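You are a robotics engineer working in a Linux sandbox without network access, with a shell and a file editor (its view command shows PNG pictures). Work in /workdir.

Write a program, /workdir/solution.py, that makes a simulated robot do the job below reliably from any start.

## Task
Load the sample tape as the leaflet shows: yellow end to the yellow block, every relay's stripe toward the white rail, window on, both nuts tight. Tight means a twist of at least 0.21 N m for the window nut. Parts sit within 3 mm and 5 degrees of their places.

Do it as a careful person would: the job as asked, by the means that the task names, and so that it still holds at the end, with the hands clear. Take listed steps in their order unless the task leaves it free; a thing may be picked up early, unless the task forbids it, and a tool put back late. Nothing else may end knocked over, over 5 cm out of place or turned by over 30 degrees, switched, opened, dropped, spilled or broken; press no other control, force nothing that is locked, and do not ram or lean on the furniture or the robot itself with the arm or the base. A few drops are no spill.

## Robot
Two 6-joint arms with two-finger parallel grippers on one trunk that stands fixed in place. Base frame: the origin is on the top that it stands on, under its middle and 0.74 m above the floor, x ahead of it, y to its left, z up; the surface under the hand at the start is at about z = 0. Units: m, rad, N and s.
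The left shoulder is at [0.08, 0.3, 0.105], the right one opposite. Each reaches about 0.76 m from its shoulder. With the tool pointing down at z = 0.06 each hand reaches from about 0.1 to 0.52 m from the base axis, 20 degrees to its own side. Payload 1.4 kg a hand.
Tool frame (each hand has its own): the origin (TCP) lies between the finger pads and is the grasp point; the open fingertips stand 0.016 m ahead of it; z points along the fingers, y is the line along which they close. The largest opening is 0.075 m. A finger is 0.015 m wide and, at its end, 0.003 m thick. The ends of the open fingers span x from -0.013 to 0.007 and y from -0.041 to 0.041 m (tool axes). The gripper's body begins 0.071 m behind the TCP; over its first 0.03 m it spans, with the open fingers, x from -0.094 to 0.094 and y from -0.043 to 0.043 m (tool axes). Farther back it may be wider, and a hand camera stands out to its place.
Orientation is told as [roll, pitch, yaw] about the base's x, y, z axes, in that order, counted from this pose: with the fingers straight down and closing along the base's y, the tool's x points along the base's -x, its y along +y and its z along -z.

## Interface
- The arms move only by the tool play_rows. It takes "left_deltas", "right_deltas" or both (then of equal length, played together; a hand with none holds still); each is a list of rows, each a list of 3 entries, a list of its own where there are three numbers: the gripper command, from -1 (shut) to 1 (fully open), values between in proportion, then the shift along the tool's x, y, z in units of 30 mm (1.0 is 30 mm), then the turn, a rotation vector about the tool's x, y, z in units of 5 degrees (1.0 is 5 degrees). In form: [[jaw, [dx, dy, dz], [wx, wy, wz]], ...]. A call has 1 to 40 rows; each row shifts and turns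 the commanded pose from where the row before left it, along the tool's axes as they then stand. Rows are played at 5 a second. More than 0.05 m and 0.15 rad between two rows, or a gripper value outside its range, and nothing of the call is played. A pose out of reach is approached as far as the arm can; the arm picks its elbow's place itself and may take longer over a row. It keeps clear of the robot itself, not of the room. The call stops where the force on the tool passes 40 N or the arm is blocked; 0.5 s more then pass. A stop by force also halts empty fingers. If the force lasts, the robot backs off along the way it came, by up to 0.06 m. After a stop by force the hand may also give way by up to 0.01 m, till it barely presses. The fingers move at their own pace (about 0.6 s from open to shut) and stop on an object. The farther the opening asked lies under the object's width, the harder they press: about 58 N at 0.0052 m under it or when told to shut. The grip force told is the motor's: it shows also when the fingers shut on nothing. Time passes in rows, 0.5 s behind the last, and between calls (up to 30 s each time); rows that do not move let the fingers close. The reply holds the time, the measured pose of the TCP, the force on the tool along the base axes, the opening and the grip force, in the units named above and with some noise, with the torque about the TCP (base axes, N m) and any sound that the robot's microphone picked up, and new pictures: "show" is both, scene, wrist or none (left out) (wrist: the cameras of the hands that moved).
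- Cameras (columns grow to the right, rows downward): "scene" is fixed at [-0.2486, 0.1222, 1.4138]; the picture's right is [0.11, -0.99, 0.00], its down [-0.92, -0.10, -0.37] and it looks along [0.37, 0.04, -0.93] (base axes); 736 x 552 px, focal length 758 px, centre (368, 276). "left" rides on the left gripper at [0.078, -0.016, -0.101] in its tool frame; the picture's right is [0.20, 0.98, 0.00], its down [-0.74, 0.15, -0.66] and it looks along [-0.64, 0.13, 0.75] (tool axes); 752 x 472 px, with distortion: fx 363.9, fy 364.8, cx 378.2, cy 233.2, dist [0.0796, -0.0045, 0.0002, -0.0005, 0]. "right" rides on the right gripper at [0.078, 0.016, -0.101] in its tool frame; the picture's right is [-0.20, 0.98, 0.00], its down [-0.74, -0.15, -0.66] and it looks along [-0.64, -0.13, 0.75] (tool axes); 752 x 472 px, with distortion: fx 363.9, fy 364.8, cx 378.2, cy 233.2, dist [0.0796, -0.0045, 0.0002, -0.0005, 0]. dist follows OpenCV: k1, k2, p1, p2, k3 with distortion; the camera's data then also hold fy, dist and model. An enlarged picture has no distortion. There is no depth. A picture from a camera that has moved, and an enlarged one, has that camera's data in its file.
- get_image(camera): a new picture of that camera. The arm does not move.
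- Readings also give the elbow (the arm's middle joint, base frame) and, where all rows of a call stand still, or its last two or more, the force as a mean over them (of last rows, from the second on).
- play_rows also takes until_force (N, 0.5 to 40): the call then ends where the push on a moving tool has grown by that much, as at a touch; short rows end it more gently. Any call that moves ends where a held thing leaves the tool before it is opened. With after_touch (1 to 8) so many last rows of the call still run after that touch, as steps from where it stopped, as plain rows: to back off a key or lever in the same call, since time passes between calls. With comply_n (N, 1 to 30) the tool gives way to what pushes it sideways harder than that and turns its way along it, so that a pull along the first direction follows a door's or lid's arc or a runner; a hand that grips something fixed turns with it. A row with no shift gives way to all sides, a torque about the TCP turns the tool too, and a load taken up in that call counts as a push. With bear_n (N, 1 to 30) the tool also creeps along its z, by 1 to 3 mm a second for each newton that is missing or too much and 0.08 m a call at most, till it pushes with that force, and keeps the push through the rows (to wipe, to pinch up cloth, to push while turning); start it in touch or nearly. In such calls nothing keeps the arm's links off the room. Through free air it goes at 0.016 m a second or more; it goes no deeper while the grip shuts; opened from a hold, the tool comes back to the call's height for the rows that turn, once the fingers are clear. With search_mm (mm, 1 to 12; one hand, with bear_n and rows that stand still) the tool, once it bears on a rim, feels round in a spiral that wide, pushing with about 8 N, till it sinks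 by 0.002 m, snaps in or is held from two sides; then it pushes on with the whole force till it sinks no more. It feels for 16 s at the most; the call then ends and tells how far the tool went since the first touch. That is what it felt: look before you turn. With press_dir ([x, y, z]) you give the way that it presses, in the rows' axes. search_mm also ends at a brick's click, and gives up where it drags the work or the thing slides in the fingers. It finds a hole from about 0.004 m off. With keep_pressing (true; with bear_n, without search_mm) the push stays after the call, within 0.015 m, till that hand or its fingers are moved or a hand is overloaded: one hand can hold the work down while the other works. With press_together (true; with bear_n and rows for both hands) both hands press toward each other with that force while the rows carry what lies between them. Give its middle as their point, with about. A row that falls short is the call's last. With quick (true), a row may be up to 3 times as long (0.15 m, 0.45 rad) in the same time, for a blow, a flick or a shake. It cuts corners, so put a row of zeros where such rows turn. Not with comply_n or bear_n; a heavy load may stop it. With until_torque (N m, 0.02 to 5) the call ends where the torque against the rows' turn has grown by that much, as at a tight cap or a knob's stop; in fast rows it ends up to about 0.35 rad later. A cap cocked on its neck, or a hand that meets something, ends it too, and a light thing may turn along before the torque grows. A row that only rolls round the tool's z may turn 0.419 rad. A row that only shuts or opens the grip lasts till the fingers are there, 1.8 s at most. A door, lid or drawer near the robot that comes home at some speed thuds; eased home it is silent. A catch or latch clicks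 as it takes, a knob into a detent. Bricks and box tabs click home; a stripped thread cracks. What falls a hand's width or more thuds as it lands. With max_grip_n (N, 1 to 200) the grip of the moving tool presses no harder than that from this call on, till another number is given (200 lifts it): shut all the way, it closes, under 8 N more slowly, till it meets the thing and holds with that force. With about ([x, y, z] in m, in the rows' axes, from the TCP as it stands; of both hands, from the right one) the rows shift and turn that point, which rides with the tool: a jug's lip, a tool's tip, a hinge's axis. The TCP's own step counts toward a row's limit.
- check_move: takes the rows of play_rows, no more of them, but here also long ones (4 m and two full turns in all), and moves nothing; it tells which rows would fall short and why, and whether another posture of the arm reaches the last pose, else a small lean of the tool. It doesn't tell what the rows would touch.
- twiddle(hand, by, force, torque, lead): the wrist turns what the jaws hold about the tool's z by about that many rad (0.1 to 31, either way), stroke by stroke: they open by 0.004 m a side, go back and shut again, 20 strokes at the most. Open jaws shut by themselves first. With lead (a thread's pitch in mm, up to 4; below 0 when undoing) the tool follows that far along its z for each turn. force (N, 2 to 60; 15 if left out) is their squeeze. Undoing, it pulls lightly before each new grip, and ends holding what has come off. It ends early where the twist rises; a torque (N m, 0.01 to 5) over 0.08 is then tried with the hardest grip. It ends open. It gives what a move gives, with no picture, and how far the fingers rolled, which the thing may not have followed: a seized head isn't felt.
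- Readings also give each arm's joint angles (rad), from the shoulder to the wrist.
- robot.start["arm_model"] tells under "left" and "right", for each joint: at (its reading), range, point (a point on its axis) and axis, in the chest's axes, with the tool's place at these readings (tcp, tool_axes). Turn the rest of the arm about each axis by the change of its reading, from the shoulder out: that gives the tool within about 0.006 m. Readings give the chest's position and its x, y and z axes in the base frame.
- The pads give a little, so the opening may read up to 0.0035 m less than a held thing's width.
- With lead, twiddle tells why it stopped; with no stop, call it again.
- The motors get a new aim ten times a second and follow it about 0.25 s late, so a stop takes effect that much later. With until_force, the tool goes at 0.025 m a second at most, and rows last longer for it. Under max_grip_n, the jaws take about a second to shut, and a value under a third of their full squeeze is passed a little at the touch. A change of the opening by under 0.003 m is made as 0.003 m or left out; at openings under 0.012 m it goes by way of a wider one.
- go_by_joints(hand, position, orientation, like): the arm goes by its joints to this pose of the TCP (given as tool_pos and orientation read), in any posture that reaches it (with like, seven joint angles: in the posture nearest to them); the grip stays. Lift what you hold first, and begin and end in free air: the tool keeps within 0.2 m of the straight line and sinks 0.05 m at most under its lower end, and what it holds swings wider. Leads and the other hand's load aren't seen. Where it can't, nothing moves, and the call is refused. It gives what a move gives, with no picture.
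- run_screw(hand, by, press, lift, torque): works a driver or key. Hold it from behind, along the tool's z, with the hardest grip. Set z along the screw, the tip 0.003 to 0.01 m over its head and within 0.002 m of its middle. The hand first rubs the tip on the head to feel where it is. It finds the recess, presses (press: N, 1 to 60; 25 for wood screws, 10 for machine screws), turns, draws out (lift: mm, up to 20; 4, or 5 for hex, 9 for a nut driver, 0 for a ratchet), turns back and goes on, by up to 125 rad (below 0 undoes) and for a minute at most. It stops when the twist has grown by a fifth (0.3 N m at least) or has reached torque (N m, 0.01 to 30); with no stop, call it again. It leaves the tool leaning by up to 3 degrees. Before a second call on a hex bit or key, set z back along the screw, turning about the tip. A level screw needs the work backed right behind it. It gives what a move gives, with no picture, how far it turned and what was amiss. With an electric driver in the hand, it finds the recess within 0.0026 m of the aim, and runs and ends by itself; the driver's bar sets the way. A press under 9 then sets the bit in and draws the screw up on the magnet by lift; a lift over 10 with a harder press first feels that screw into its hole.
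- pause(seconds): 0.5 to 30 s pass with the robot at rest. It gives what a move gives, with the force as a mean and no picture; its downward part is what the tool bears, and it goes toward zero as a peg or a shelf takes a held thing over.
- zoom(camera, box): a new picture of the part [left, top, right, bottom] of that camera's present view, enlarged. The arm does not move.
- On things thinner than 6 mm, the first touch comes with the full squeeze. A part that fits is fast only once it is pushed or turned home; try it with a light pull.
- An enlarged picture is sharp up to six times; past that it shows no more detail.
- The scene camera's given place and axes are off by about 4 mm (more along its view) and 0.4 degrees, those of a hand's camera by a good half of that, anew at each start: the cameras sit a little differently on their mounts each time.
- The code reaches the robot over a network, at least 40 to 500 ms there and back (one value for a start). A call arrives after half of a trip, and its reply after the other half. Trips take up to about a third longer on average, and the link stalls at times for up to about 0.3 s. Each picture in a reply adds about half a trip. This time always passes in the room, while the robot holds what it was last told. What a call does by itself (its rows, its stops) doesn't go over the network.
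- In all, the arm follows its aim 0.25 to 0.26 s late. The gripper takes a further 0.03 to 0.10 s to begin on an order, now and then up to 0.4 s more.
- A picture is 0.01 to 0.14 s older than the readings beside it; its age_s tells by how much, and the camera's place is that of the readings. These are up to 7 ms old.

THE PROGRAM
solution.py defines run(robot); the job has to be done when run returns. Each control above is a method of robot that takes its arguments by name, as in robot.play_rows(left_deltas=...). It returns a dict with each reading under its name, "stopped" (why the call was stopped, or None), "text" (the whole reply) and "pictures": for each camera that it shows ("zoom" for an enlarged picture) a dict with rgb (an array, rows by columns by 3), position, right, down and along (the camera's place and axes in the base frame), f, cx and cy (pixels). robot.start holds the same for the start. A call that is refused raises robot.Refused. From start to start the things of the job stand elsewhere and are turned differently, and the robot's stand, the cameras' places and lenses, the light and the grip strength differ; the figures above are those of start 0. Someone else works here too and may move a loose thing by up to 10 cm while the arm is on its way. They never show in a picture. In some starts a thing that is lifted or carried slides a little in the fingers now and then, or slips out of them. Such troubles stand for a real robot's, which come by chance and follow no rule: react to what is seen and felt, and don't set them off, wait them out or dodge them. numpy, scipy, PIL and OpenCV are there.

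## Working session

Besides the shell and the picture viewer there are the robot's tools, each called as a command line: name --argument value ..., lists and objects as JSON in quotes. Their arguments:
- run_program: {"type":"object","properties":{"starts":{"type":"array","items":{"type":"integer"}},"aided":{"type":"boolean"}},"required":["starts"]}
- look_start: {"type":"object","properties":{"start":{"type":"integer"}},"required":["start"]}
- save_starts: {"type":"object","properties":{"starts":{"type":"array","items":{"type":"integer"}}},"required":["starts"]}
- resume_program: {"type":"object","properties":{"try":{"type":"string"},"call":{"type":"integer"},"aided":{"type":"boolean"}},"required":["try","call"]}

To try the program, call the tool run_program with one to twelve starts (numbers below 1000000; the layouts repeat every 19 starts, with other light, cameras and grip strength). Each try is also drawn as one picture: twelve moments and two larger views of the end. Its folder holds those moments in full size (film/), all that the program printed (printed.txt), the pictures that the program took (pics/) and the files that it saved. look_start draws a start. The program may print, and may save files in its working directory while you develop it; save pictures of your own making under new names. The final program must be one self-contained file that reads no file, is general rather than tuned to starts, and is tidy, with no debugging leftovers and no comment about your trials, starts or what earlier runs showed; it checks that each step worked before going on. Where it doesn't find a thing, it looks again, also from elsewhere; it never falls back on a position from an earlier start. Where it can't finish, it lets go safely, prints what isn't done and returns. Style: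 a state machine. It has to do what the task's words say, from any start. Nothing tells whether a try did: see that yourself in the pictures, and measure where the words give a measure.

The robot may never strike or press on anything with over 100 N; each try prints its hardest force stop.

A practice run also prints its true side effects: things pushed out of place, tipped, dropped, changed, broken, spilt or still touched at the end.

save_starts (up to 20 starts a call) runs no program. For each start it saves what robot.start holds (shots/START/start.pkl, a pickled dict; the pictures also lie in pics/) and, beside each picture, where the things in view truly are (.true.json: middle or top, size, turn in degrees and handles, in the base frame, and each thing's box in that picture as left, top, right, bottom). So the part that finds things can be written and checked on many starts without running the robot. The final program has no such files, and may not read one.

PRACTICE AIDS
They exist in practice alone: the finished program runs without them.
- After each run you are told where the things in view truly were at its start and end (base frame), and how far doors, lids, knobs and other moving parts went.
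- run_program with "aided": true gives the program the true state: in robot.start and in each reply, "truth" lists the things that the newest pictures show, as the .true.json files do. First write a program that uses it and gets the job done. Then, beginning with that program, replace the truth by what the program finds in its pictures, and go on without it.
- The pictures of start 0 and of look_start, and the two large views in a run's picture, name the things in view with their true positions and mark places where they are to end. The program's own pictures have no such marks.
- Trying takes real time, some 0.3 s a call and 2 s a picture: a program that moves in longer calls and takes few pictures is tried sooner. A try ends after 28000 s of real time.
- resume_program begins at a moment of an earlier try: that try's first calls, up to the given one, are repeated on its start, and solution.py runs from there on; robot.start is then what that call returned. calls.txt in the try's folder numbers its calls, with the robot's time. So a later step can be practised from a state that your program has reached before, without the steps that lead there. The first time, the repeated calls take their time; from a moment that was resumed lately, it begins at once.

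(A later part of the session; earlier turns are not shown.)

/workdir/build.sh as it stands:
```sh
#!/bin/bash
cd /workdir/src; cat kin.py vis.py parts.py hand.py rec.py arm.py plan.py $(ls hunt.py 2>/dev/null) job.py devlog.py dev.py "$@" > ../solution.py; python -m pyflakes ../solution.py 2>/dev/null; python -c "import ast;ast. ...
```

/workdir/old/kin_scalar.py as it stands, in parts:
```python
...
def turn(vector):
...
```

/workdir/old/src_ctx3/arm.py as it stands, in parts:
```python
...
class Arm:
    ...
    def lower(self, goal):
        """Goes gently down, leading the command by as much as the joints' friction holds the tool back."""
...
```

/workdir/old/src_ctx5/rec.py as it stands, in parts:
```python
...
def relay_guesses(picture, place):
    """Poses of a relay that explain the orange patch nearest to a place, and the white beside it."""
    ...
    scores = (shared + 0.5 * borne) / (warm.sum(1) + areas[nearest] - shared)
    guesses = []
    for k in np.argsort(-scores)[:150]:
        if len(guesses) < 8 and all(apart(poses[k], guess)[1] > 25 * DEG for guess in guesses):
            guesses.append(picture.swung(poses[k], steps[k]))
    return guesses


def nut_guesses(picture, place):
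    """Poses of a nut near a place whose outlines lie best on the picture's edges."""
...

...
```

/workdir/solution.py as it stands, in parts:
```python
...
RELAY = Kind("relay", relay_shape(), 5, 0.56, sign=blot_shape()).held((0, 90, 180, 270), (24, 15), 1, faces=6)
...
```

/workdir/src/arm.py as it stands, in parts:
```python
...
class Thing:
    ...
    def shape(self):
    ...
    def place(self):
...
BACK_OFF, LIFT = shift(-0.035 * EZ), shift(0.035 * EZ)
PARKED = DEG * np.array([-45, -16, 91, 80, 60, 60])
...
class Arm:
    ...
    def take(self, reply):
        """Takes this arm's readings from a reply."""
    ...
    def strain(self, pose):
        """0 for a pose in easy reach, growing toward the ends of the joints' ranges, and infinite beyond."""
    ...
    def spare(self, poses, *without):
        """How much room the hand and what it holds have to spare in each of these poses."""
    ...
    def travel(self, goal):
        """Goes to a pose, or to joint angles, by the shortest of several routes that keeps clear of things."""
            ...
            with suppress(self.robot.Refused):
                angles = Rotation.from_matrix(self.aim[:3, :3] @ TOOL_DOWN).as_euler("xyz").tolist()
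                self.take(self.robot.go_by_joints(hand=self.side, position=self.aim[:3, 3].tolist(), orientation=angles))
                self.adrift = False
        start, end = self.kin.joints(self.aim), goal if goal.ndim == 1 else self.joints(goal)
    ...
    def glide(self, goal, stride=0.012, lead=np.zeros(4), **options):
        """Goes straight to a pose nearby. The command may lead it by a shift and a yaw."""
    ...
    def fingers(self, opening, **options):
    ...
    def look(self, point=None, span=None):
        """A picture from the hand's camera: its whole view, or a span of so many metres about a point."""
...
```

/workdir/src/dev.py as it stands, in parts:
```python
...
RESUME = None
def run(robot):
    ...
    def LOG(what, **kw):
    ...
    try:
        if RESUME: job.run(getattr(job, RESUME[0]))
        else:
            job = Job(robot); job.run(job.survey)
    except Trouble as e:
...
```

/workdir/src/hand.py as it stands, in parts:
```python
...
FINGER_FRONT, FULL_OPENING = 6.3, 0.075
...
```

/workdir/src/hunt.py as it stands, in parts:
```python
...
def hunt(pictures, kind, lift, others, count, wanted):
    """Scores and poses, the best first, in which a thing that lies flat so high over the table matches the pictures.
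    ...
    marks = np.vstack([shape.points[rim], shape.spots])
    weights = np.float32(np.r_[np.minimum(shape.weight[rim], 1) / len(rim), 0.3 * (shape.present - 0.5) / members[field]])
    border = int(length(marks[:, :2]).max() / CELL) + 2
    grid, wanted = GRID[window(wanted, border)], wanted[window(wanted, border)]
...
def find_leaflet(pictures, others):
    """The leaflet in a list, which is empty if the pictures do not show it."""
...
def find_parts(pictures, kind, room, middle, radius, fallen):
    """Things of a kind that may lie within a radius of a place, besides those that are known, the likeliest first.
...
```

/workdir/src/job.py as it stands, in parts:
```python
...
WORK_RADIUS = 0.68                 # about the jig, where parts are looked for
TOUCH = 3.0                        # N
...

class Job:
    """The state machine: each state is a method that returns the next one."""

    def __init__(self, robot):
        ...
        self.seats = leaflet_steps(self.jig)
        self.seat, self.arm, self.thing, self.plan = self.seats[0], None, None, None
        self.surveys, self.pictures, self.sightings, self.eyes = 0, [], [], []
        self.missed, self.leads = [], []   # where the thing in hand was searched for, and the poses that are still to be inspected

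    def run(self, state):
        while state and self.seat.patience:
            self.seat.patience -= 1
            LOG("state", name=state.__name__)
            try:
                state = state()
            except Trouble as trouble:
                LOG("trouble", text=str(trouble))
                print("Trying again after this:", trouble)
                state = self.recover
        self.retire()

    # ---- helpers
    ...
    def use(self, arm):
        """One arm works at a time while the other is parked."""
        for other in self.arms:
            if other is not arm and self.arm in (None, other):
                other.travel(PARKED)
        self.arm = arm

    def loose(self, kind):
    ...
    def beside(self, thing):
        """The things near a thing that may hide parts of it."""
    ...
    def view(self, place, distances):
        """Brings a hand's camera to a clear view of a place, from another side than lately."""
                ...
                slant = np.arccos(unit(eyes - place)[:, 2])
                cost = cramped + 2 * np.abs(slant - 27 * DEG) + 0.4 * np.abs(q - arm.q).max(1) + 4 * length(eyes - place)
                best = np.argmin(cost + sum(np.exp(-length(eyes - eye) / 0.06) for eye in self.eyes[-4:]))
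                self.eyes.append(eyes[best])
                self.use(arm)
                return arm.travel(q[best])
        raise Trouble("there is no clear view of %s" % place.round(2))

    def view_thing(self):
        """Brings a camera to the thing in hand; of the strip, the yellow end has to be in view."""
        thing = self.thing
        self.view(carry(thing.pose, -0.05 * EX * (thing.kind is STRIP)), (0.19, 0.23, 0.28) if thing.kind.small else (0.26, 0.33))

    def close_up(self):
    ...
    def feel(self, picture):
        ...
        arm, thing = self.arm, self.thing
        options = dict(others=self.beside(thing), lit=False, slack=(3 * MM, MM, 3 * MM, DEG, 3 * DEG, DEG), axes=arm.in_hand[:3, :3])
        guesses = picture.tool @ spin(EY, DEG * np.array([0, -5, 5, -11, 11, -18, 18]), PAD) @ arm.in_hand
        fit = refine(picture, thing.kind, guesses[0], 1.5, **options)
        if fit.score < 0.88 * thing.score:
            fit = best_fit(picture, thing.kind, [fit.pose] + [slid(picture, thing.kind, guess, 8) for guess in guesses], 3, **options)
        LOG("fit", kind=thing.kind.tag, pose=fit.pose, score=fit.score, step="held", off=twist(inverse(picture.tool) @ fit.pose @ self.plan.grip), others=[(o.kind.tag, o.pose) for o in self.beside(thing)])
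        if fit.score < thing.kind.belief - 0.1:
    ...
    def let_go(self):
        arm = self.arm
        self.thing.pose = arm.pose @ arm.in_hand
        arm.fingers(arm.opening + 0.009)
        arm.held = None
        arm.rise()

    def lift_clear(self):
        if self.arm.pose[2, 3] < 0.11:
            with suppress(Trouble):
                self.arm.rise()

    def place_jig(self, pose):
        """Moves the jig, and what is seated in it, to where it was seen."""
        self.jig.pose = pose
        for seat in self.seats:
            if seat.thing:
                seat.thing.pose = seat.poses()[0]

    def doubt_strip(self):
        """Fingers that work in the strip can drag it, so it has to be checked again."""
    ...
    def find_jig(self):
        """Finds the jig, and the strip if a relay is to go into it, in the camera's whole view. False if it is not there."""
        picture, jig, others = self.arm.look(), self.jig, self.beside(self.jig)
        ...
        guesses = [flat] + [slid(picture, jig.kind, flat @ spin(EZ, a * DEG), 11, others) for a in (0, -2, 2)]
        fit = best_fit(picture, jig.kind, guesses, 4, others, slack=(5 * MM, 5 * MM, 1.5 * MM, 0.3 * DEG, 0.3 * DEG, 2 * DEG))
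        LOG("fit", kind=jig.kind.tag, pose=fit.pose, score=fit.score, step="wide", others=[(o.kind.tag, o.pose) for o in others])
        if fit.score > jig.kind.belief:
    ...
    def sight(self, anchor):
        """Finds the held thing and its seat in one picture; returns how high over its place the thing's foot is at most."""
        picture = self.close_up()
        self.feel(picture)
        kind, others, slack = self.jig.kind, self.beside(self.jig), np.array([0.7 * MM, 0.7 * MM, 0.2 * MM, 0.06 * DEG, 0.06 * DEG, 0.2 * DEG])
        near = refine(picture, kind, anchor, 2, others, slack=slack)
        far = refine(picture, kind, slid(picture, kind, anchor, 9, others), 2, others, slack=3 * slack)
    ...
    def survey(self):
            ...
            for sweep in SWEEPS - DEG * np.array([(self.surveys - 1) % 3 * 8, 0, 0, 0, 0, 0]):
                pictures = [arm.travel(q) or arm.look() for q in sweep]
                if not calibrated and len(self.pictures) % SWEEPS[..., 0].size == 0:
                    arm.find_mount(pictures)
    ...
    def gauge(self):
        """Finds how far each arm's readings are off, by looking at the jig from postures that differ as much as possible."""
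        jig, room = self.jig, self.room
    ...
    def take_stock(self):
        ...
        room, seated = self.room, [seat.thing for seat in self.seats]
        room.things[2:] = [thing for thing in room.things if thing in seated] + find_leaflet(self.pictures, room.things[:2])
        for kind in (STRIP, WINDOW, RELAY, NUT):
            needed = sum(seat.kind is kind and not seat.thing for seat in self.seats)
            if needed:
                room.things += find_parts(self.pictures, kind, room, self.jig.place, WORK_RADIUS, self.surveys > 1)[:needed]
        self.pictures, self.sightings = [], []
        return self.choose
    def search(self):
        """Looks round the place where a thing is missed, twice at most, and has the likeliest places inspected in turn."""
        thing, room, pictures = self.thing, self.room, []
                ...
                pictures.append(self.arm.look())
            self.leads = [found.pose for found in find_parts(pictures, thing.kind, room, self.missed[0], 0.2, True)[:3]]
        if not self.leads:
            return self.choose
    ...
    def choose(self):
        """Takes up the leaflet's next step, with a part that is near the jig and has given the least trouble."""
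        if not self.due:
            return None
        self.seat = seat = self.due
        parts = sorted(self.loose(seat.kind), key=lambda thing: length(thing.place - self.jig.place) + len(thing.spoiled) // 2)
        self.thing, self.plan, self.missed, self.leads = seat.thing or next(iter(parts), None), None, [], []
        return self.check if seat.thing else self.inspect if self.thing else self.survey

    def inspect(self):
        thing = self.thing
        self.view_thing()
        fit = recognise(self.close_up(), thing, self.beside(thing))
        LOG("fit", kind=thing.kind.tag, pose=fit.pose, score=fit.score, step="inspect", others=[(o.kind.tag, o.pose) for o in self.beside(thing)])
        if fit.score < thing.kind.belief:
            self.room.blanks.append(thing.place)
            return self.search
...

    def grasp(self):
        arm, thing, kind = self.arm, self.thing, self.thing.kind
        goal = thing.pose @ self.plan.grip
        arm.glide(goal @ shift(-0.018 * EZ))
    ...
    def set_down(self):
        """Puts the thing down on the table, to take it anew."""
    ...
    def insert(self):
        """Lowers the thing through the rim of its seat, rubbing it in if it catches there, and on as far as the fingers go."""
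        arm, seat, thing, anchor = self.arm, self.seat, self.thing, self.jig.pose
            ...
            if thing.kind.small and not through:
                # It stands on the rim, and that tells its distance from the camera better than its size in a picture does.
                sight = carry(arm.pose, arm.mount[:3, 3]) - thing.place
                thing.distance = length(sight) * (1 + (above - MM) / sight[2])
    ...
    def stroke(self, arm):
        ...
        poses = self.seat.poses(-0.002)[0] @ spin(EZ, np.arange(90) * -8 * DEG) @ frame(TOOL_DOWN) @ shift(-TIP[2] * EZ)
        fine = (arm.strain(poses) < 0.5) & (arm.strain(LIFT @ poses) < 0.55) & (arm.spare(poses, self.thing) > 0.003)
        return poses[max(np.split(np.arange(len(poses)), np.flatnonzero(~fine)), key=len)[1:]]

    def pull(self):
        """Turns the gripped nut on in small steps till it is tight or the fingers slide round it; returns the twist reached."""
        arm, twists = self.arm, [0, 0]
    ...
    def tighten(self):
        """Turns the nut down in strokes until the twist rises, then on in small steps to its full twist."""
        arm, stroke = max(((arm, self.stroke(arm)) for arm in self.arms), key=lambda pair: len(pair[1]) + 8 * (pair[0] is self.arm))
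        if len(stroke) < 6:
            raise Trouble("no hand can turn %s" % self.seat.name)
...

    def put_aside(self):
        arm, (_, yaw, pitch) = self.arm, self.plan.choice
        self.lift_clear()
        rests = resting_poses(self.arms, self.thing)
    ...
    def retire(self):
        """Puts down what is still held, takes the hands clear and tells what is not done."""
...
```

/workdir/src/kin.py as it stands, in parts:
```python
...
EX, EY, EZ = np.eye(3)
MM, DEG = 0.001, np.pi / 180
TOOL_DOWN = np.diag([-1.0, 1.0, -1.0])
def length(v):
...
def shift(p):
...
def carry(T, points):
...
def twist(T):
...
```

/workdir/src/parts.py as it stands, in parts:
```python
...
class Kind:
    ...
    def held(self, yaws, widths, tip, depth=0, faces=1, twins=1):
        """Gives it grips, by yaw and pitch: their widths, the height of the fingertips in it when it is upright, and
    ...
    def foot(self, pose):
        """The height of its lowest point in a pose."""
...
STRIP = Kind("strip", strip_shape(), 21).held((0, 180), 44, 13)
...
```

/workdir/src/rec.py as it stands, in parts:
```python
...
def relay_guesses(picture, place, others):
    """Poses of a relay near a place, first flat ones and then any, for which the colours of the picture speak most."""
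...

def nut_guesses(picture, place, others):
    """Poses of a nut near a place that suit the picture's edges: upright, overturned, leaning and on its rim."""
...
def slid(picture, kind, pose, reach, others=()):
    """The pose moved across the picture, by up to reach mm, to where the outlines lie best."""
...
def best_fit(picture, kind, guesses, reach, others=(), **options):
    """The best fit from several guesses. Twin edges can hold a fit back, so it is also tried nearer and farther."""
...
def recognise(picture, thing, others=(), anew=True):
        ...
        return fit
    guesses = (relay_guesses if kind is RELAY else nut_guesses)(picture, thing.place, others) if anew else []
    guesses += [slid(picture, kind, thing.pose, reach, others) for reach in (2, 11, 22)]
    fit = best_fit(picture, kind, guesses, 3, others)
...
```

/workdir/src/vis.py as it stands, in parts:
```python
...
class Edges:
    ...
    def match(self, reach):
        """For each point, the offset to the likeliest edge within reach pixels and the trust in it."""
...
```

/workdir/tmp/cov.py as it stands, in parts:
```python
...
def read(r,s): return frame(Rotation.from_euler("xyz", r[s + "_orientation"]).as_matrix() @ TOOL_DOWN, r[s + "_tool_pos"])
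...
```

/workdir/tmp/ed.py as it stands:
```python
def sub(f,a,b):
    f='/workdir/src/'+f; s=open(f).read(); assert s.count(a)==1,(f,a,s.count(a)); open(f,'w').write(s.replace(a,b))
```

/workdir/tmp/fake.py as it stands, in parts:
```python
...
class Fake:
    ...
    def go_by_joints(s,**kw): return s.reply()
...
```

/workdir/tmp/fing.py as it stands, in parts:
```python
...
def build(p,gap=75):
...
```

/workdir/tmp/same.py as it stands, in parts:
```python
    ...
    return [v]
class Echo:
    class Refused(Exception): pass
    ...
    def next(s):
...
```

```bash
cd /workdir/tmp; cat > tidy2.py <<'EOF'
from ed import sub
import re
sub('arm.py', '''                angles = Rotation.from_matrix(self.aim[:3, :3] @ TOOL_DOWN).as_euler("xyz").tolist()
                self.take(self.robot.go_by_joints(hand=self.side, position=self.aim[:3, 3].tolist(), orientation=angles))
''', '''                place, angles = self.aim[:3, 3], Rotation.from_matrix(self.aim[:3, :3] @ TOOL_DOWN).as_euler("xyz")
                self.take(self.robot.go_by_joints(hand=self.side, position=place.tolist(), orientation=angles.tolist()))
''')
sub('hunt.py', '''    weights = np.float32(np.r_[np.minimum(shape.weight[rim], 1) / len(rim), 0.3 * (shape.present - 0.5) / members[field]])
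''', '''    spot_weights = 0.3 * (shape.present - 0.5) / members[field]
    weights = np.r_[np.minimum(shape.weight[rim], 1) / len(rim), spot_weights].astype(np.float32)
''')

J = 'job.py'
sub(J, '''class Job:
    """The state machine: each state is a method that returns the next one."""
''', '''class State(Enum):
    SURVEY = auto()
    GAUGE = auto()
    TAKE_STOCK = auto()
    SEARCH = auto()
    SEEK_JIG = auto()
    CHOOSE = auto()
    INSPECT = auto()
    APPROACH = auto()
    GRASP = auto()
    SET_DOWN = auto()
    BRING = auto()
    INSERT = auto()
    CHECK = auto()
    TIGHTEN = auto()
    RECOVER = auto()
    PUT_ASIDE = auto()
    DONE = auto()


class Job:
    """The state machine. Each state has a method that does its work, checks it and returns the next state."""
''')
sub(J, '''        self.seat, self.arm, self.thing, self.plan = self.seats[0], None, None, None
''', '''        self.seat, self.arm, self.thing, self.plan = self.seats[0], self.arms[1], None, None
''')
sub(J, '''        self.missed, self.leads = [], []   # where the thing in hand was searched for, and the poses that are still to be inspected

    def run(self, state):
        while state and self.seat.patience:
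            self.seat.patience -= 1
            LOG("state", name=state.__name__)
            try:
                state = state()
            except Trouble as trouble:
                LOG("trouble", text=str(trouble))
                print("Trying again after this:", trouble)
                state = self.recover
        self.retire()
''', '''        self.missed, self.leads = [], []   # where a thing was searched for, and the poses that are yet to be inspected

    def run(self, state):
        work = {
            State.SURVEY: self.survey, State.GAUGE: self.gauge, State.TAKE_STOCK: self.take_stock,
            State.SEARCH: self.search, State.SEEK_JIG: self.seek_jig,
            State.CHOOSE: self.choose, State.INSPECT: self.inspect, State.APPROACH: self.approach,
            State.GRASP: self.grasp, State.SET_DOWN: self.set_down,
            State.BRING: self.bring, State.INSERT: self.insert, State.CHECK: self.check, State.TIGHTEN: self.tighten,
            State.RECOVER: self.recover, State.PUT_ASIDE: self.put_aside,
        }
        while state is not State.DONE and self.seat.patience:
            self.seat.patience -= 1
            LOG("state", name=state.name.lower())
            try:
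                state = work[state]()
            except (Trouble, self.robot.Refused, ValueError) as trouble:   # a fit without a solution is a ValueError
                LOG("trouble", text=str(trouble))
                print("Trying again after this:", trouble)
                state = State.RECOVER
        self.retire()
''')
sub(J, '''        for other in self.arms:
            if other is not arm and self.arm in (None, other):
                other.travel(PARKED)
        self.arm = arm
''', '''        if arm is not self.arm:
            self.arm.travel(PARKED)
            self.arm = arm
''')
sub(J, '''                cost = cramped + 2 * np.abs(slant - 27 * DEG) + 0.4 * np.abs(q - arm.q).max(1) + 4 * length(eyes - place)
''', '''                way = np.abs(q - arm.q).max(1)
                cost = cramped + 2 * np.abs(slant - 27 * DEG) + 0.4 * way + 4 * length(eyes - place)
''')
sub(J, '''                return arm.travel(q[best])
''', '''                arm.travel(q[best])
                return
''')
sub(J, '''        """Brings a camera to the thing in hand; of the strip, the yellow end has to be in view."""
        thing = self.thing
        self.view(carry(thing.pose, -0.05 * EX * (thing.kind is STRIP)), (0.19, 0.23, 0.28) if thing.kind.small else (0.26, 0.33))
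''', '''        """Brings a camera to the thing that is being dealt with; of the strip, the yellow end has to be in view."""
        thing = self.thing
        distances = (0.19, 0.23, 0.28) if thing.kind.small else (0.26, 0.33)
        self.view(carry(thing.pose, -0.05 * EX * (thing.kind is STRIP)), distances)
''')
sub(J, '''        options = dict(others=self.beside(thing), lit=False, slack=(3 * MM, MM, 3 * MM, DEG, 3 * DEG, DEG), axes=arm.in_hand[:3, :3])
''', '''        slack = (3 * MM, MM, 3 * MM, DEG, 3 * DEG, DEG)
        options = dict(others=self.beside(thing), lit=False, slack=slack, axes=arm.in_hand[:3, :3])
''')
sub(J, '''            fit = best_fit(picture, thing.kind, [fit.pose] + [slid(picture, thing.kind, guess, 8) for guess in guesses], 3, **options)
''', '''            guesses = [fit.pose] + [slid(picture, thing.kind, guess, 8) for guess in guesses]
            fit = best_fit(picture, thing.kind, guesses, 3, **options)
''')
sub(J, '''"""Finds the jig, and the strip if a relay is to go into it, in the camera's whole view. False if it is not there."""''',
 '''"""Finds the jig, and the strip if a relay is to go into it, in the camera's whole view; False if it is gone."""''')
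sub(J, '''        fit = best_fit(picture, jig.kind, guesses, 4, others, slack=(5 * MM, 5 * MM, 1.5 * MM, 0.3 * DEG, 0.3 * DEG, 2 * DEG))
''', '''        slack = (5 * MM, 5 * MM, 1.5 * MM, 0.3 * DEG, 0.3 * DEG, 2 * DEG)
        fit = best_fit(picture, jig.kind, guesses, 4, others, slack=slack)
''')
sub(J, '''"""Finds the held thing and its seat in one picture; returns how high over its place the thing's foot is at most."""''',
 '''"""Finds the held thing and its seat in one picture; returns how high over its place its foot is at most."""''')
sub(J, '''        kind, others, slack = self.jig.kind, self.beside(self.jig), np.array([0.7 * MM, 0.7 * MM, 0.2 * MM, 0.06 * DEG, 0.06 * DEG, 0.2 * DEG])
''', '''        kind, others = self.jig.kind, self.beside(self.jig)
        slack = np.array([0.7 * MM, 0.7 * MM, 0.2 * MM, 0.06 * DEG, 0.06 * DEG, 0.2 * DEG])
''')
sub(J, '''                pictures = [arm.travel(q) or arm.look() for q in sweep]
''', '''                pictures = []
                for q in sweep:
                    arm.travel(q)
                    pictures.append(arm.look())
''')
sub(J, '''"""Finds how far each arm's readings are off, by looking at the jig from postures that differ as much as possible."""''',
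 '''"""Finds how far each arm's readings are off, by looking at the jig from widely different postures."""''')
sub(J, '''        room.things[2:] = [thing for thing in room.things if thing in seated] + find_leaflet(self.pictures, room.things[:2])
''', '''        room.things[2:] = [thing for thing in room.things if thing in seated]
        room.things += find_leaflet(self.pictures, room.things[:2])
''')
sub(J, '''                room.things += find_parts(self.pictures, kind, room, self.jig.place, WORK_RADIUS, self.surveys > 1)[:needed]
''', '''                found = find_parts(self.pictures, kind, room, self.jig.place, WORK_RADIUS, self.surveys > 1)
                room.things += found[:needed]
''')
sub(J, '''"""Looks round the place where a thing is missed, twice at most, and has the likeliest places inspected in turn."""''',
 '''"""Looks round the place where a thing is missed, twice at most, and has the likeliest finds inspected."""''')
sub(J, '''            self.leads = [found.pose for found in find_parts(pictures, thing.kind, room, self.missed[0], 0.2, True)[:3]]
''', '''            found = find_parts(pictures, thing.kind, room, self.missed[0], 0.2, True)
            self.leads = [lead.pose for lead in found[:3]]
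''')
sub(J, '''        if not self.due:
            return None
        self.seat = seat = self.due
        parts = sorted(self.loose(seat.kind), key=lambda thing: length(thing.place - self.jig.place) + len(thing.spoiled) // 2)
        self.thing, self.plan, self.missed, self.leads = seat.thing or next(iter(parts), None), None, [], []
        return self.check if seat.thing else self.inspect if self.thing else self.survey

    def inspect(self):
''', '''        if not self.due:
            return State.DONE
        self.seat = seat = self.due
        self.plan, self.missed, self.leads = None, [], []
        if seat.thing:
            self.thing = seat.thing
            return State.CHECK
        self.thing = min(self.loose(seat.kind), default=None,
                         key=lambda thing: length(thing.place - self.jig.place) + len(thing.spoiled) // 2)
        return State.INSPECT if self.thing else State.SURVEY

    def inspect(self):
        """Looks closely at a thing to find out how it lies."""
''')
sub(J, '''    def grasp(self):
''', '''    def grasp(self):
        """Closes the fingers on the thing, lifts it and makes sure that it came along."""
''')
sub(J, '''        """Lowers the thing through the rim of its seat, rubbing it in if it catches there, and on as far as the fingers go."""''',
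 '''        """Lowers the thing into its seat as far as the fingers go, rubbing it in if it catches on the rim."""''')
sub(J, '''                # It stands on the rim, and that tells its distance from the camera better than its size in a picture does.
''', '''                # It stands on the rim, which tells its distance from the camera better than its size in a picture does.
''')
sub(J, '''        fine = (arm.strain(poses) < 0.5) & (arm.strain(LIFT @ poses) < 0.55) & (arm.spare(poses, self.thing) > 0.003)
''', '''        fine = (arm.strain(poses) < 0.5) & (arm.strain(LIFT @ poses) < 0.55) & (arm.spare(poses, self.thing) > 0.003)
''')
sub(J, '''"""Turns the gripped nut on in small steps till it is tight or the fingers slide round it; returns the twist reached."""''',
 '''"""Turns the gripped nut in small steps till it is tight or the fingers slide round it; returns the twist."""''')
sub(J, '''        arm, stroke = max(((arm, self.stroke(arm)) for arm in self.arms), key=lambda pair: len(pair[1]) + 8 * (pair[0] is self.arm))
''', '''        strokes = [(arm, self.stroke(arm)) for arm in self.arms]
        arm, stroke = max(strokes, key=lambda pair: len(pair[1]) + 8 * (pair[0] is self.arm))
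''')
sub(J, '''    def put_aside(self):
''', '''    def put_aside(self):
        """Finds a free place on the table for the held thing."""
''')
sub(J, '''        with suppress(Trouble):
            if self.arm.held:
                self.put_aside()()
        with suppress(Trouble):
            self.arm.fingers(FULL_OPENING)
            self.arm.travel(PARKED)
        undone = [seat.name for seat in self.seats if not seat.done]
        print("Not done: " + ", ".join(undone) + "." if undone else "The tape is loaded, the window is on and both nuts are tight.")
''', '''        arm = self.arm
        if arm.held:
            with suppress(Trouble):
                self.put_aside()
                self.set_down()
        if arm.held:   # with no free place for it, it is lowered where it is till it touches
            with suppress(Trouble):
                height = arm.held.kind.foot(arm.pose @ arm.in_hand)
                arm.glide(shift(-height * EZ) @ arm.pose, until_force=2 * TOUCH)
            with suppress(Trouble):
                self.let_go()
        with suppress(Trouble):
            arm.travel(PARKED)
        undone = [seat.name for seat in self.seats if not seat.done]
        if undone:
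            print("Not done: %s." % ", ".join(undone))
        else:
            print("The tape is loaded, the window is on and both nuts are tight.")
''')
f = '/workdir/src/job.py'; s = open(f).read()
names = 'survey gauge take_stock search seek_jig choose inspect approach grasp set_down bring insert check tighten recover put_aside'.split()
out = []
for line in s.split('\n'):
    if re.match(r'\s+return ', line):
        line = re.sub(r'self\.(%s)\b(?!\()' % '|'.join(names), lambda m: 'State.' + m.group(1).upper(), line)
    out.append(line)
open(f, 'w').write('\n'.join(out))
sub('dev.py', 'job.run(getattr(job, RESUME[0]))', 'job.run(State[RESUME[0].upper()])')
sub('dev.py', 'job.run(job.survey)', 'job.run(State.SURVEY)')
EOF
python tidy2.py; cat > ../final.sh <<'EOF'
#!/bin/bash
# the tidy build, without logging: ./final.sh [out]
cd /workdir/src; out=${1:-/workdir/solution.py}
{ cat kin.py vis.py parts.py hand.py rec.py arm.py plan.py hunt.py job.py | grep -v '^ *LOG('; printf '\n\ndef run(robot):\n    Job(robot).run(State.SURVEY)\n'; } > $out
python -c "import ast;ast.parse(open('$out').read())"; awk 'length>120 {print NR": "$0}' $out; grep -n LOG $out; wc $out
EOF
chmod +x ../final.sh; ../final.sh /workdir/tmp/final.py; grep -n "return" ../src/job.py | grep -n "self\.\|State"
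```

```text
 1923 12278 96564 /workdir/tmp/final.py
2:66:        return next((seat for seat in self.seats if not seat.done), None)
3:76:        return [thing for thing in self.room.things if thing.kind is kind and thing not in seated]
4:80:        return [other for other in self.room.things[1:] if other is not thing
6:109:        return self.arm.look(self.thing.place, 0.09 if self.thing.kind.small else 0.3)
8:179:        return self.seat.poses(height)[self.plan.twin] @ inverse(self.arm.in_hand)
9:185:        return heights[self.room.gap(tips, [self.thing]).min(1) > 2 * MM].min(initial=self.seat.entry)
11:200:        return self.seat.misfit(self.thing.pose)[1]
12:226:        return State.TAKE_STOCK if calibrated else State.GAUGE
13:248:        return State.TAKE_STOCK
14:266:        return State.CHOOSE
15:280:            return State.CHOOSE
16:283:        return State.INSPECT
17:294:                return State.BRING if self.arm.held else State.CHOOSE
18:302:            return State.DONE
19:307:            return State.CHECK
20:310:        return State.INSPECT if self.thing else State.SURVEY
21:320:            return State.SEARCH
22:324:        return State.APPROACH if self.seat is self.due and not self.seat.thing else State.CHOOSE
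23:340:            return State.INSPECT if len(thing.spoiled) % 2 else State.SEARCH
24:344:        return State.GRASP if distance < 0.012 and angle < 17 * DEG else State.APPROACH
25:368:        return State.BRING if self.plan.rest is None else State.SET_DOWN
26:380:        return State.INSPECT
27:395:        return State.INSERT if self.find_jig() else State.SEEK_JIG
28:418:                return State.CHOOSE
29:433:                return State.SEEK_JIG
30:441:                    return State.TIGHTEN
31:446:                return State.CHOOSE
35:497:        return State.CHECK
36:507:            return State.PUT_ASIDE
37:517:            return State.SEARCH
38:520:        return State.CHOOSE if self.thing and self.seat.mishaps % 4 else State.SURVEY
39:531:        return State.SET_DOWN
```

```bash
cd /workdir/tmp; cat > tidy3.py <<'EOF'
from ed import sub
J='job.py'
sub(J, '''            with suppress(Trouble):
                self.let_go()
        with suppress(Trouble):
            arm.travel(PARKED)
''', '''        with suppress(Trouble):
            arm.fingers(min(arm.opening + 0.012, FULL_OPENING))
            arm.held = None
            self.lift_clear()
            arm.travel(PARKED)
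''')
EOF
python tidy3.py; ../final.sh /workdir/tmp/final.py; ls ../runs | grep ^026; (timeout 550 python same.py final.py 26_62 > s62.txt 2>&1 &  timeout 550 python same.py final.py 26_$(ls ../runs | grep ^026 | head -1 | sed 's/.*start//') > s1.txt 2>&1; wait); cat s62.txt s1.txt
```

```text
 1924 12283 96620 /workdir/tmp/final.py
026_start45
026_start48
026_start56
026_start59
026_start62
026_start63
DIFFERS at 99 play_rows play_rows {'left_deltas': [[-1.0, [-0.02584911463201593, 0.017266191971691363, 0.06756440537060773], [-0.004034555633791524, -0.03475388812888759, -0.05138882622279367]]]} {'left_deltas': [[-1.0, [-0.030455143010255092, 0.01688139250625905, 0.06753000590224989], [-0.0012271406652424018, -0.03284108125302557, -0.020529894311667376]]]}
DIFFERS at 120 play_rows play_rows {'left_deltas': [[-0.17333333333333334, [0.031211717071956878, -0.01973257156828908, 0.25958155892278145], [0.00933535033609149, -0.032944425375858864, 0.022070406091479255]], [-0.17333333333333334, [ {'left_deltas': [[-0.17333333333333334, [0.03186140485400418, -0.019199088426731053, 0.2591084989924947], [0.011799337378838318, -0.037425451962181645, 0.02102862524842836]], [-0.17333333333333334, [0
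```

```bash
cd /workdir/tmp; (cd ../old/src_ctx10a; { cat kin.py vis.py parts.py hand.py rec.py arm.py plan.py hunt.py job.py | grep -v '^ *LOG('; printf '\n\ndef run(robot):\n    j=Job(robot); j.run(j.survey)\n'; } > /workdir/tmp/final_old.py); (timeout 550 python same.py final_old.py 26_62 > s62.txt 2>&1 &  timeout 550 python same.py final_old.py 26_45 > s1.txt 2>&1; wait); cat s62.txt s1.txt | cut -c1-420
```

```text
DIFFERS at 99 play_rows play_rows {'left_deltas': [[-1.0, [-0.02584911463201593, 0.017266191971691363, 0.06756440537060773], [-0.004034555633791524, -0.03475388812888759, -0.05138882622279367]]]} {'left_deltas': [[-1.0, [-0.030455143010255092, 0.01688139250625905, 0.06753000590224989], [-0.0012271406652424018, -0.03284108125302557, -0.020529894311667376]]]}
DIFFERS at 120 play_rows play_rows {'left_deltas': [[-0.17333333333333334, [0.031211717071956878, -0.01973257156828908, 0.25958155892278145], [0.00933535033609149, -0.032944425375858864, 0.022070406091479255]], [-0.17333333333333334, [ {'left_deltas': [[-0.17333333333333334, [0.03186140485400418, -0.019199088426731053, 0.2591084989924947], [0.011799337378838318, -0.037425451962181645, 0.02102862524842836]], [-0.17333
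```

```bash
cd /workdir/tmp; sed -e "s/ok=n==name and len(a)==len(b) and all.*/ok=n==name; REC.write(name+' '+repr(a)+'\\\\n'); REC.flush()/" -e "s/^class Echo:/REC=open(sys.argv[3],'w')\nclass Echo:/" same.py > same2.py; grep -n "REC" same2.py; export OMP_NUM_THREADS=1 OPENBLAS_NUM_THREADS=1; (timeout 570 python same2.py final_old.py 26_62 r_old.txt > s62.txt 2>&1 &  timeout 570 python same2.py final.py 26_62 r_new.txt > s1.txt 2>&1; wait); cat s62.txt s1.txt | cut -c1-220; wc -l r_old.txt r_new.txt; cmp r_old.txt r_new.txt
```

```text
9:REC=open(sys.argv[3],'w')
23:            ok=n==name; REC.write(name+' '+repr(a)+'\n'); REC.flush()
Trying again after this: left arm: stopped in row 4 (left hand): the held thing left the tool; the commanded pose is now the measured one
Trying again after this: left arm: stopped in row 5 (left hand): the held thing left the tool; the commanded pose is now the measured one
Trying again after this: right arm: stopped in row 16 (right hand): the held thing left the tool; the commanded pose is now the measured one
Trying again after this: left arm: stopped in row 6 (left hand): the held thing left the tool; the commanded pose is now the measured one
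The tape is loaded, the window is on and both nuts are tight.
26_62 same 1020 170s
Trying again after this: left arm: stopped in row 4 (left hand): the held thing left the tool; the commanded pose is now the measured one
Trying again after this: left arm: stopped in row 5 (left hand): the held thing left the tool; the commanded pose is now the measured one
Trying again after this: right arm: stopped in row 16 (right hand): the held thing left the tool; the commanded pose is now the measured one
Trying again after this: left arm: stopped in row 6 (left hand): the held thing left the tool; the commanded pose is now the measured one
The tape is loaded, the window is on and both nuts are tight.
26_62 same 1020 169s
   1020 r_old.txt
   1020 r_new.txt
   2040 total
```

```bash
cd /workdir/tmp; python - <<'EOF'
import ast,re,collections
s=open('final.py').read(); t=ast.parse(s)
loads=collections.Counter()
for n in ast.walk(t):
    if isinstance(n,ast.Name) and isinstance(n.ctx,ast.Load): loads[n.id]+=1
    if isinstance(n,ast.Attribute) and isinstance(n.ctx,ast.Load): loads[n.attr]+=1
for n in ast.walk(t):
    if isinstance(n,(ast.FunctionDef,ast.ClassDef)) and not loads[n.name] and not n.name.startswith('__'): print('unused def',n.name)
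    if isinstance(n,ast.Name) and isinstance(n.ctx,ast.Store) and not loads[n.id] and n.id!='_': print('unused name',n.id,n.lineno)
    if isinstance(n,ast.Attribute) and isinstance(n.ctx,ast.Store) and not loads[n.attr]: print('unused attr',n.attr,n.lineno)
    if isinstance(n,ast.FunctionDef):
        ld={m.id for m in ast.walk(n) if isinstance(m,ast.Name) and isinstance(m.ctx,ast.Load)}
        for m in ast.walk(n):
            if isinstance(m,ast.Name) and isinstance(m.ctx,ast.Store) and m.id not in ld and m.id!='_': print('unused local',n.name,m.id)
        for a in n.args.args:
            if a.arg not in ld and a.arg!='self': print('unused arg',n.name,a.arg)
EOF
grep -n "#" final.py | grep -v "^[0-9]*:# ---" | cut -c1-170; sed -n '/^class State/,$p' final.py | sed -n '1,75p'
```

```text
unused arg nut_guesses others
26:# Poses are 4 x 4 matrices. The helpers also take stacks of vectors and of poses.
590:PITCHES = wrap(np.arange(24) * 15 * DEG)     # of a grip, about the line along which the fingers close
591:TIP = MM * np.array([0.8, 0, 16])            # of the fingers, in the tool's axes
592:FACES = spin(np.array([EX, EX, EY, EY, EX, EX]), DEG * np.array([0, 180, 90, -90, 90, -90]))   # ways to lie flat
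616:        # Steps of yaw and pitch to the grips that stand for a grip when it is set down: a small thing rights itself.
639:# Sections of a finger in the tool's axes, in mm: z, x of the sloping edge, thickness. The other edge faces the camera.
836:        self.spoiled = []        # the grips that failed on it
837:        self.distance = None     # from the camera of the hand that holds it, once a touch has told that
869:# An arm's errors: offsets of its six joints, their give under load, the shift of its foot, and a twist of its tool.
875:LEAST_BEND = 20 * DEG              # of the elbow
894:        self.aim, self.jaw = self.read, FULL_OPENING   # what the motors were last told
895:        self.adrift = True                             # after a stop that is not known exactly
1147:PATIENCE = 120                     # states that one step of the leaflet may take
1148:HOP, TIPPED = 1.5, 0.4             # the costs of putting a thing down, and of doing so a little aslant
1219:        self.rubs = MM * np.array([3.5] if kind is RELAY else [4, 6, 8])   # wide circles would drag the strip along
1260:AHEAD = np.array([0.3, 0, 0])      # the middle of the hands' common workspace
1261:BOARD = 0.004                      # half the height of the boards that things may lie on
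1391:WORK_RADIUS = 0.68                 # about the jig, where parts are looked for
1392:TOUCH = 3.0                        # N
1393:SNUG, TIGHT, ENOUGH = 0.2, 0.45, 0.3   # N m as read at the wrist, whose friction adds up to 0.09 to the nut's twist
1426:        self.missed, self.leads = [], []   # where a thing was searched for, and the poses that are yet to be inspected
1441:            except (Trouble, self.robot.Refused, ValueError) as trouble:   # a fit without a solution is a ValueError
1446:    # ---- helpers
1581:    # ---- states: looking over the table
1674:    # ---- states: fetching a part
1754:    # ---- states: seating a part
1791:                # It stands on the rim, which tells its distance from the camera better than its size in a picture does.
1866:    # ---- states: when something is amiss
1907:        if arm.held:   # with no free place for it, it is lowered where it is till it touches
class State(Enum):
    SURVEY = auto()
    GAUGE = auto()
    TAKE_STOCK = auto()
    SEARCH = auto()
    SEEK_JIG = auto()
    CHOOSE = auto()
    INSPECT = auto()
    APPROACH = auto()
    GRASP = auto()
    SET_DOWN = auto()
    BRING = auto()
    INSERT = auto()
    CHECK = auto()
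    TIGHTEN = auto()
    RECOVER = auto()
    PUT_ASIDE = auto()
    DONE = auto()


class Job:
    """The state machine. Each state has a method that does its work, checks it and returns the next state."""

    def __init__(self, robot):
        self.robot, self.room = robot, Room()
        self.arms = [Arm(robot, side, self.room) for side in ("left", "right")]
        self.jig = Thing(JIG, np.eye(4))
        self.seats = leaflet_steps(self.jig)
        self.seat, self.arm, self.thing, self.plan = self.seats[0], self.arms[1], None, None
        self.surveys, self.pictures, self.sightings, self.eyes = 0, [], [], []
        self.missed, self.leads = [], []   # where a thing was searched for, and the poses that are yet to be inspected

    def run(self, state):
        work = {
            State.SURVEY: self.survey, State.GAUGE: self.gauge, State.TAKE_STOCK: self.take_stock,
            State.SEARCH: self.search, State.SEEK_JIG: self.seek_jig,
            State.CHOOSE: self.choose, State.INSPECT: self.inspect, State.APPROACH: self.approach,
            State.GRASP: self.grasp, State.SET_DOWN: self.set_down,
            State.BRING: self.bring, State.INSERT: self.insert, State.CHECK: self.check, State.TIGHTEN: self.tighten,
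            State.RECOVER: self.recover, State.PUT_ASIDE: self.put_aside,
        }
        while state is not State.DONE and self.seat.patience:
            self.seat.patience -= 1
            try:
                state = work[state]()
            except (Trouble, self.robot.Refused, ValueError) as trouble:   # a fit without a solution is a ValueError
                print("Trying again after this:", trouble)
                state = State.RECOVER
        self.retire()

    # ---- helpers

    @property
    def due(self):
        return next((seat for seat in self.seats if not seat.done), None)

    def use(self, arm):
        """One arm works at a time while the other is parked."""
        if arm is not self.arm:
            self.arm.travel(PARKED)
            self.arm = arm

    def loose(self, kind):
        seated = [seat.thing for seat in self.seats]
        return [thing for thing in self.room.things if thing.kind is kind and thing not in seated]

    def beside(self, thing):
        """The things near a thing that may hide parts of it."""
        return [other for other in self.room.things[1:] if other is not thing
                and length(other.place - thing.place) < (other.kind.size + thing.kind.size) / 2 + 0.04]

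    def view(self, place, distances):
        """Brings a hand's camera to a clear view of a place, from another side than lately."""
        arms = sorted(self.arms, key=lambda arm: length(place - arm.kin.base) - 0.1 * (arm is self.arm))
        for arm in [self.arm] if self.arm.held else arms:
```

```bash
cd /workdir/tmp; python - <<'EOF'
from ed import sub
sub('rec.py','def nut_guesses(picture, place, others):','def nut_guesses(picture, place):')
sub('rec.py','''    guesses = (relay_guesses if kind is RELAY else nut_guesses)(picture, thing.place, others) if anew else []
''','''    guesses = []
    if anew:
        guesses = relay_guesses(picture, thing.place, others) if kind is RELAY else nut_guesses(picture, thing.place)
''')
EOF
cd ..; ./final.sh
python -c "import solution"
```

```text
 1926 12284 96650 /workdir/solution.py
```

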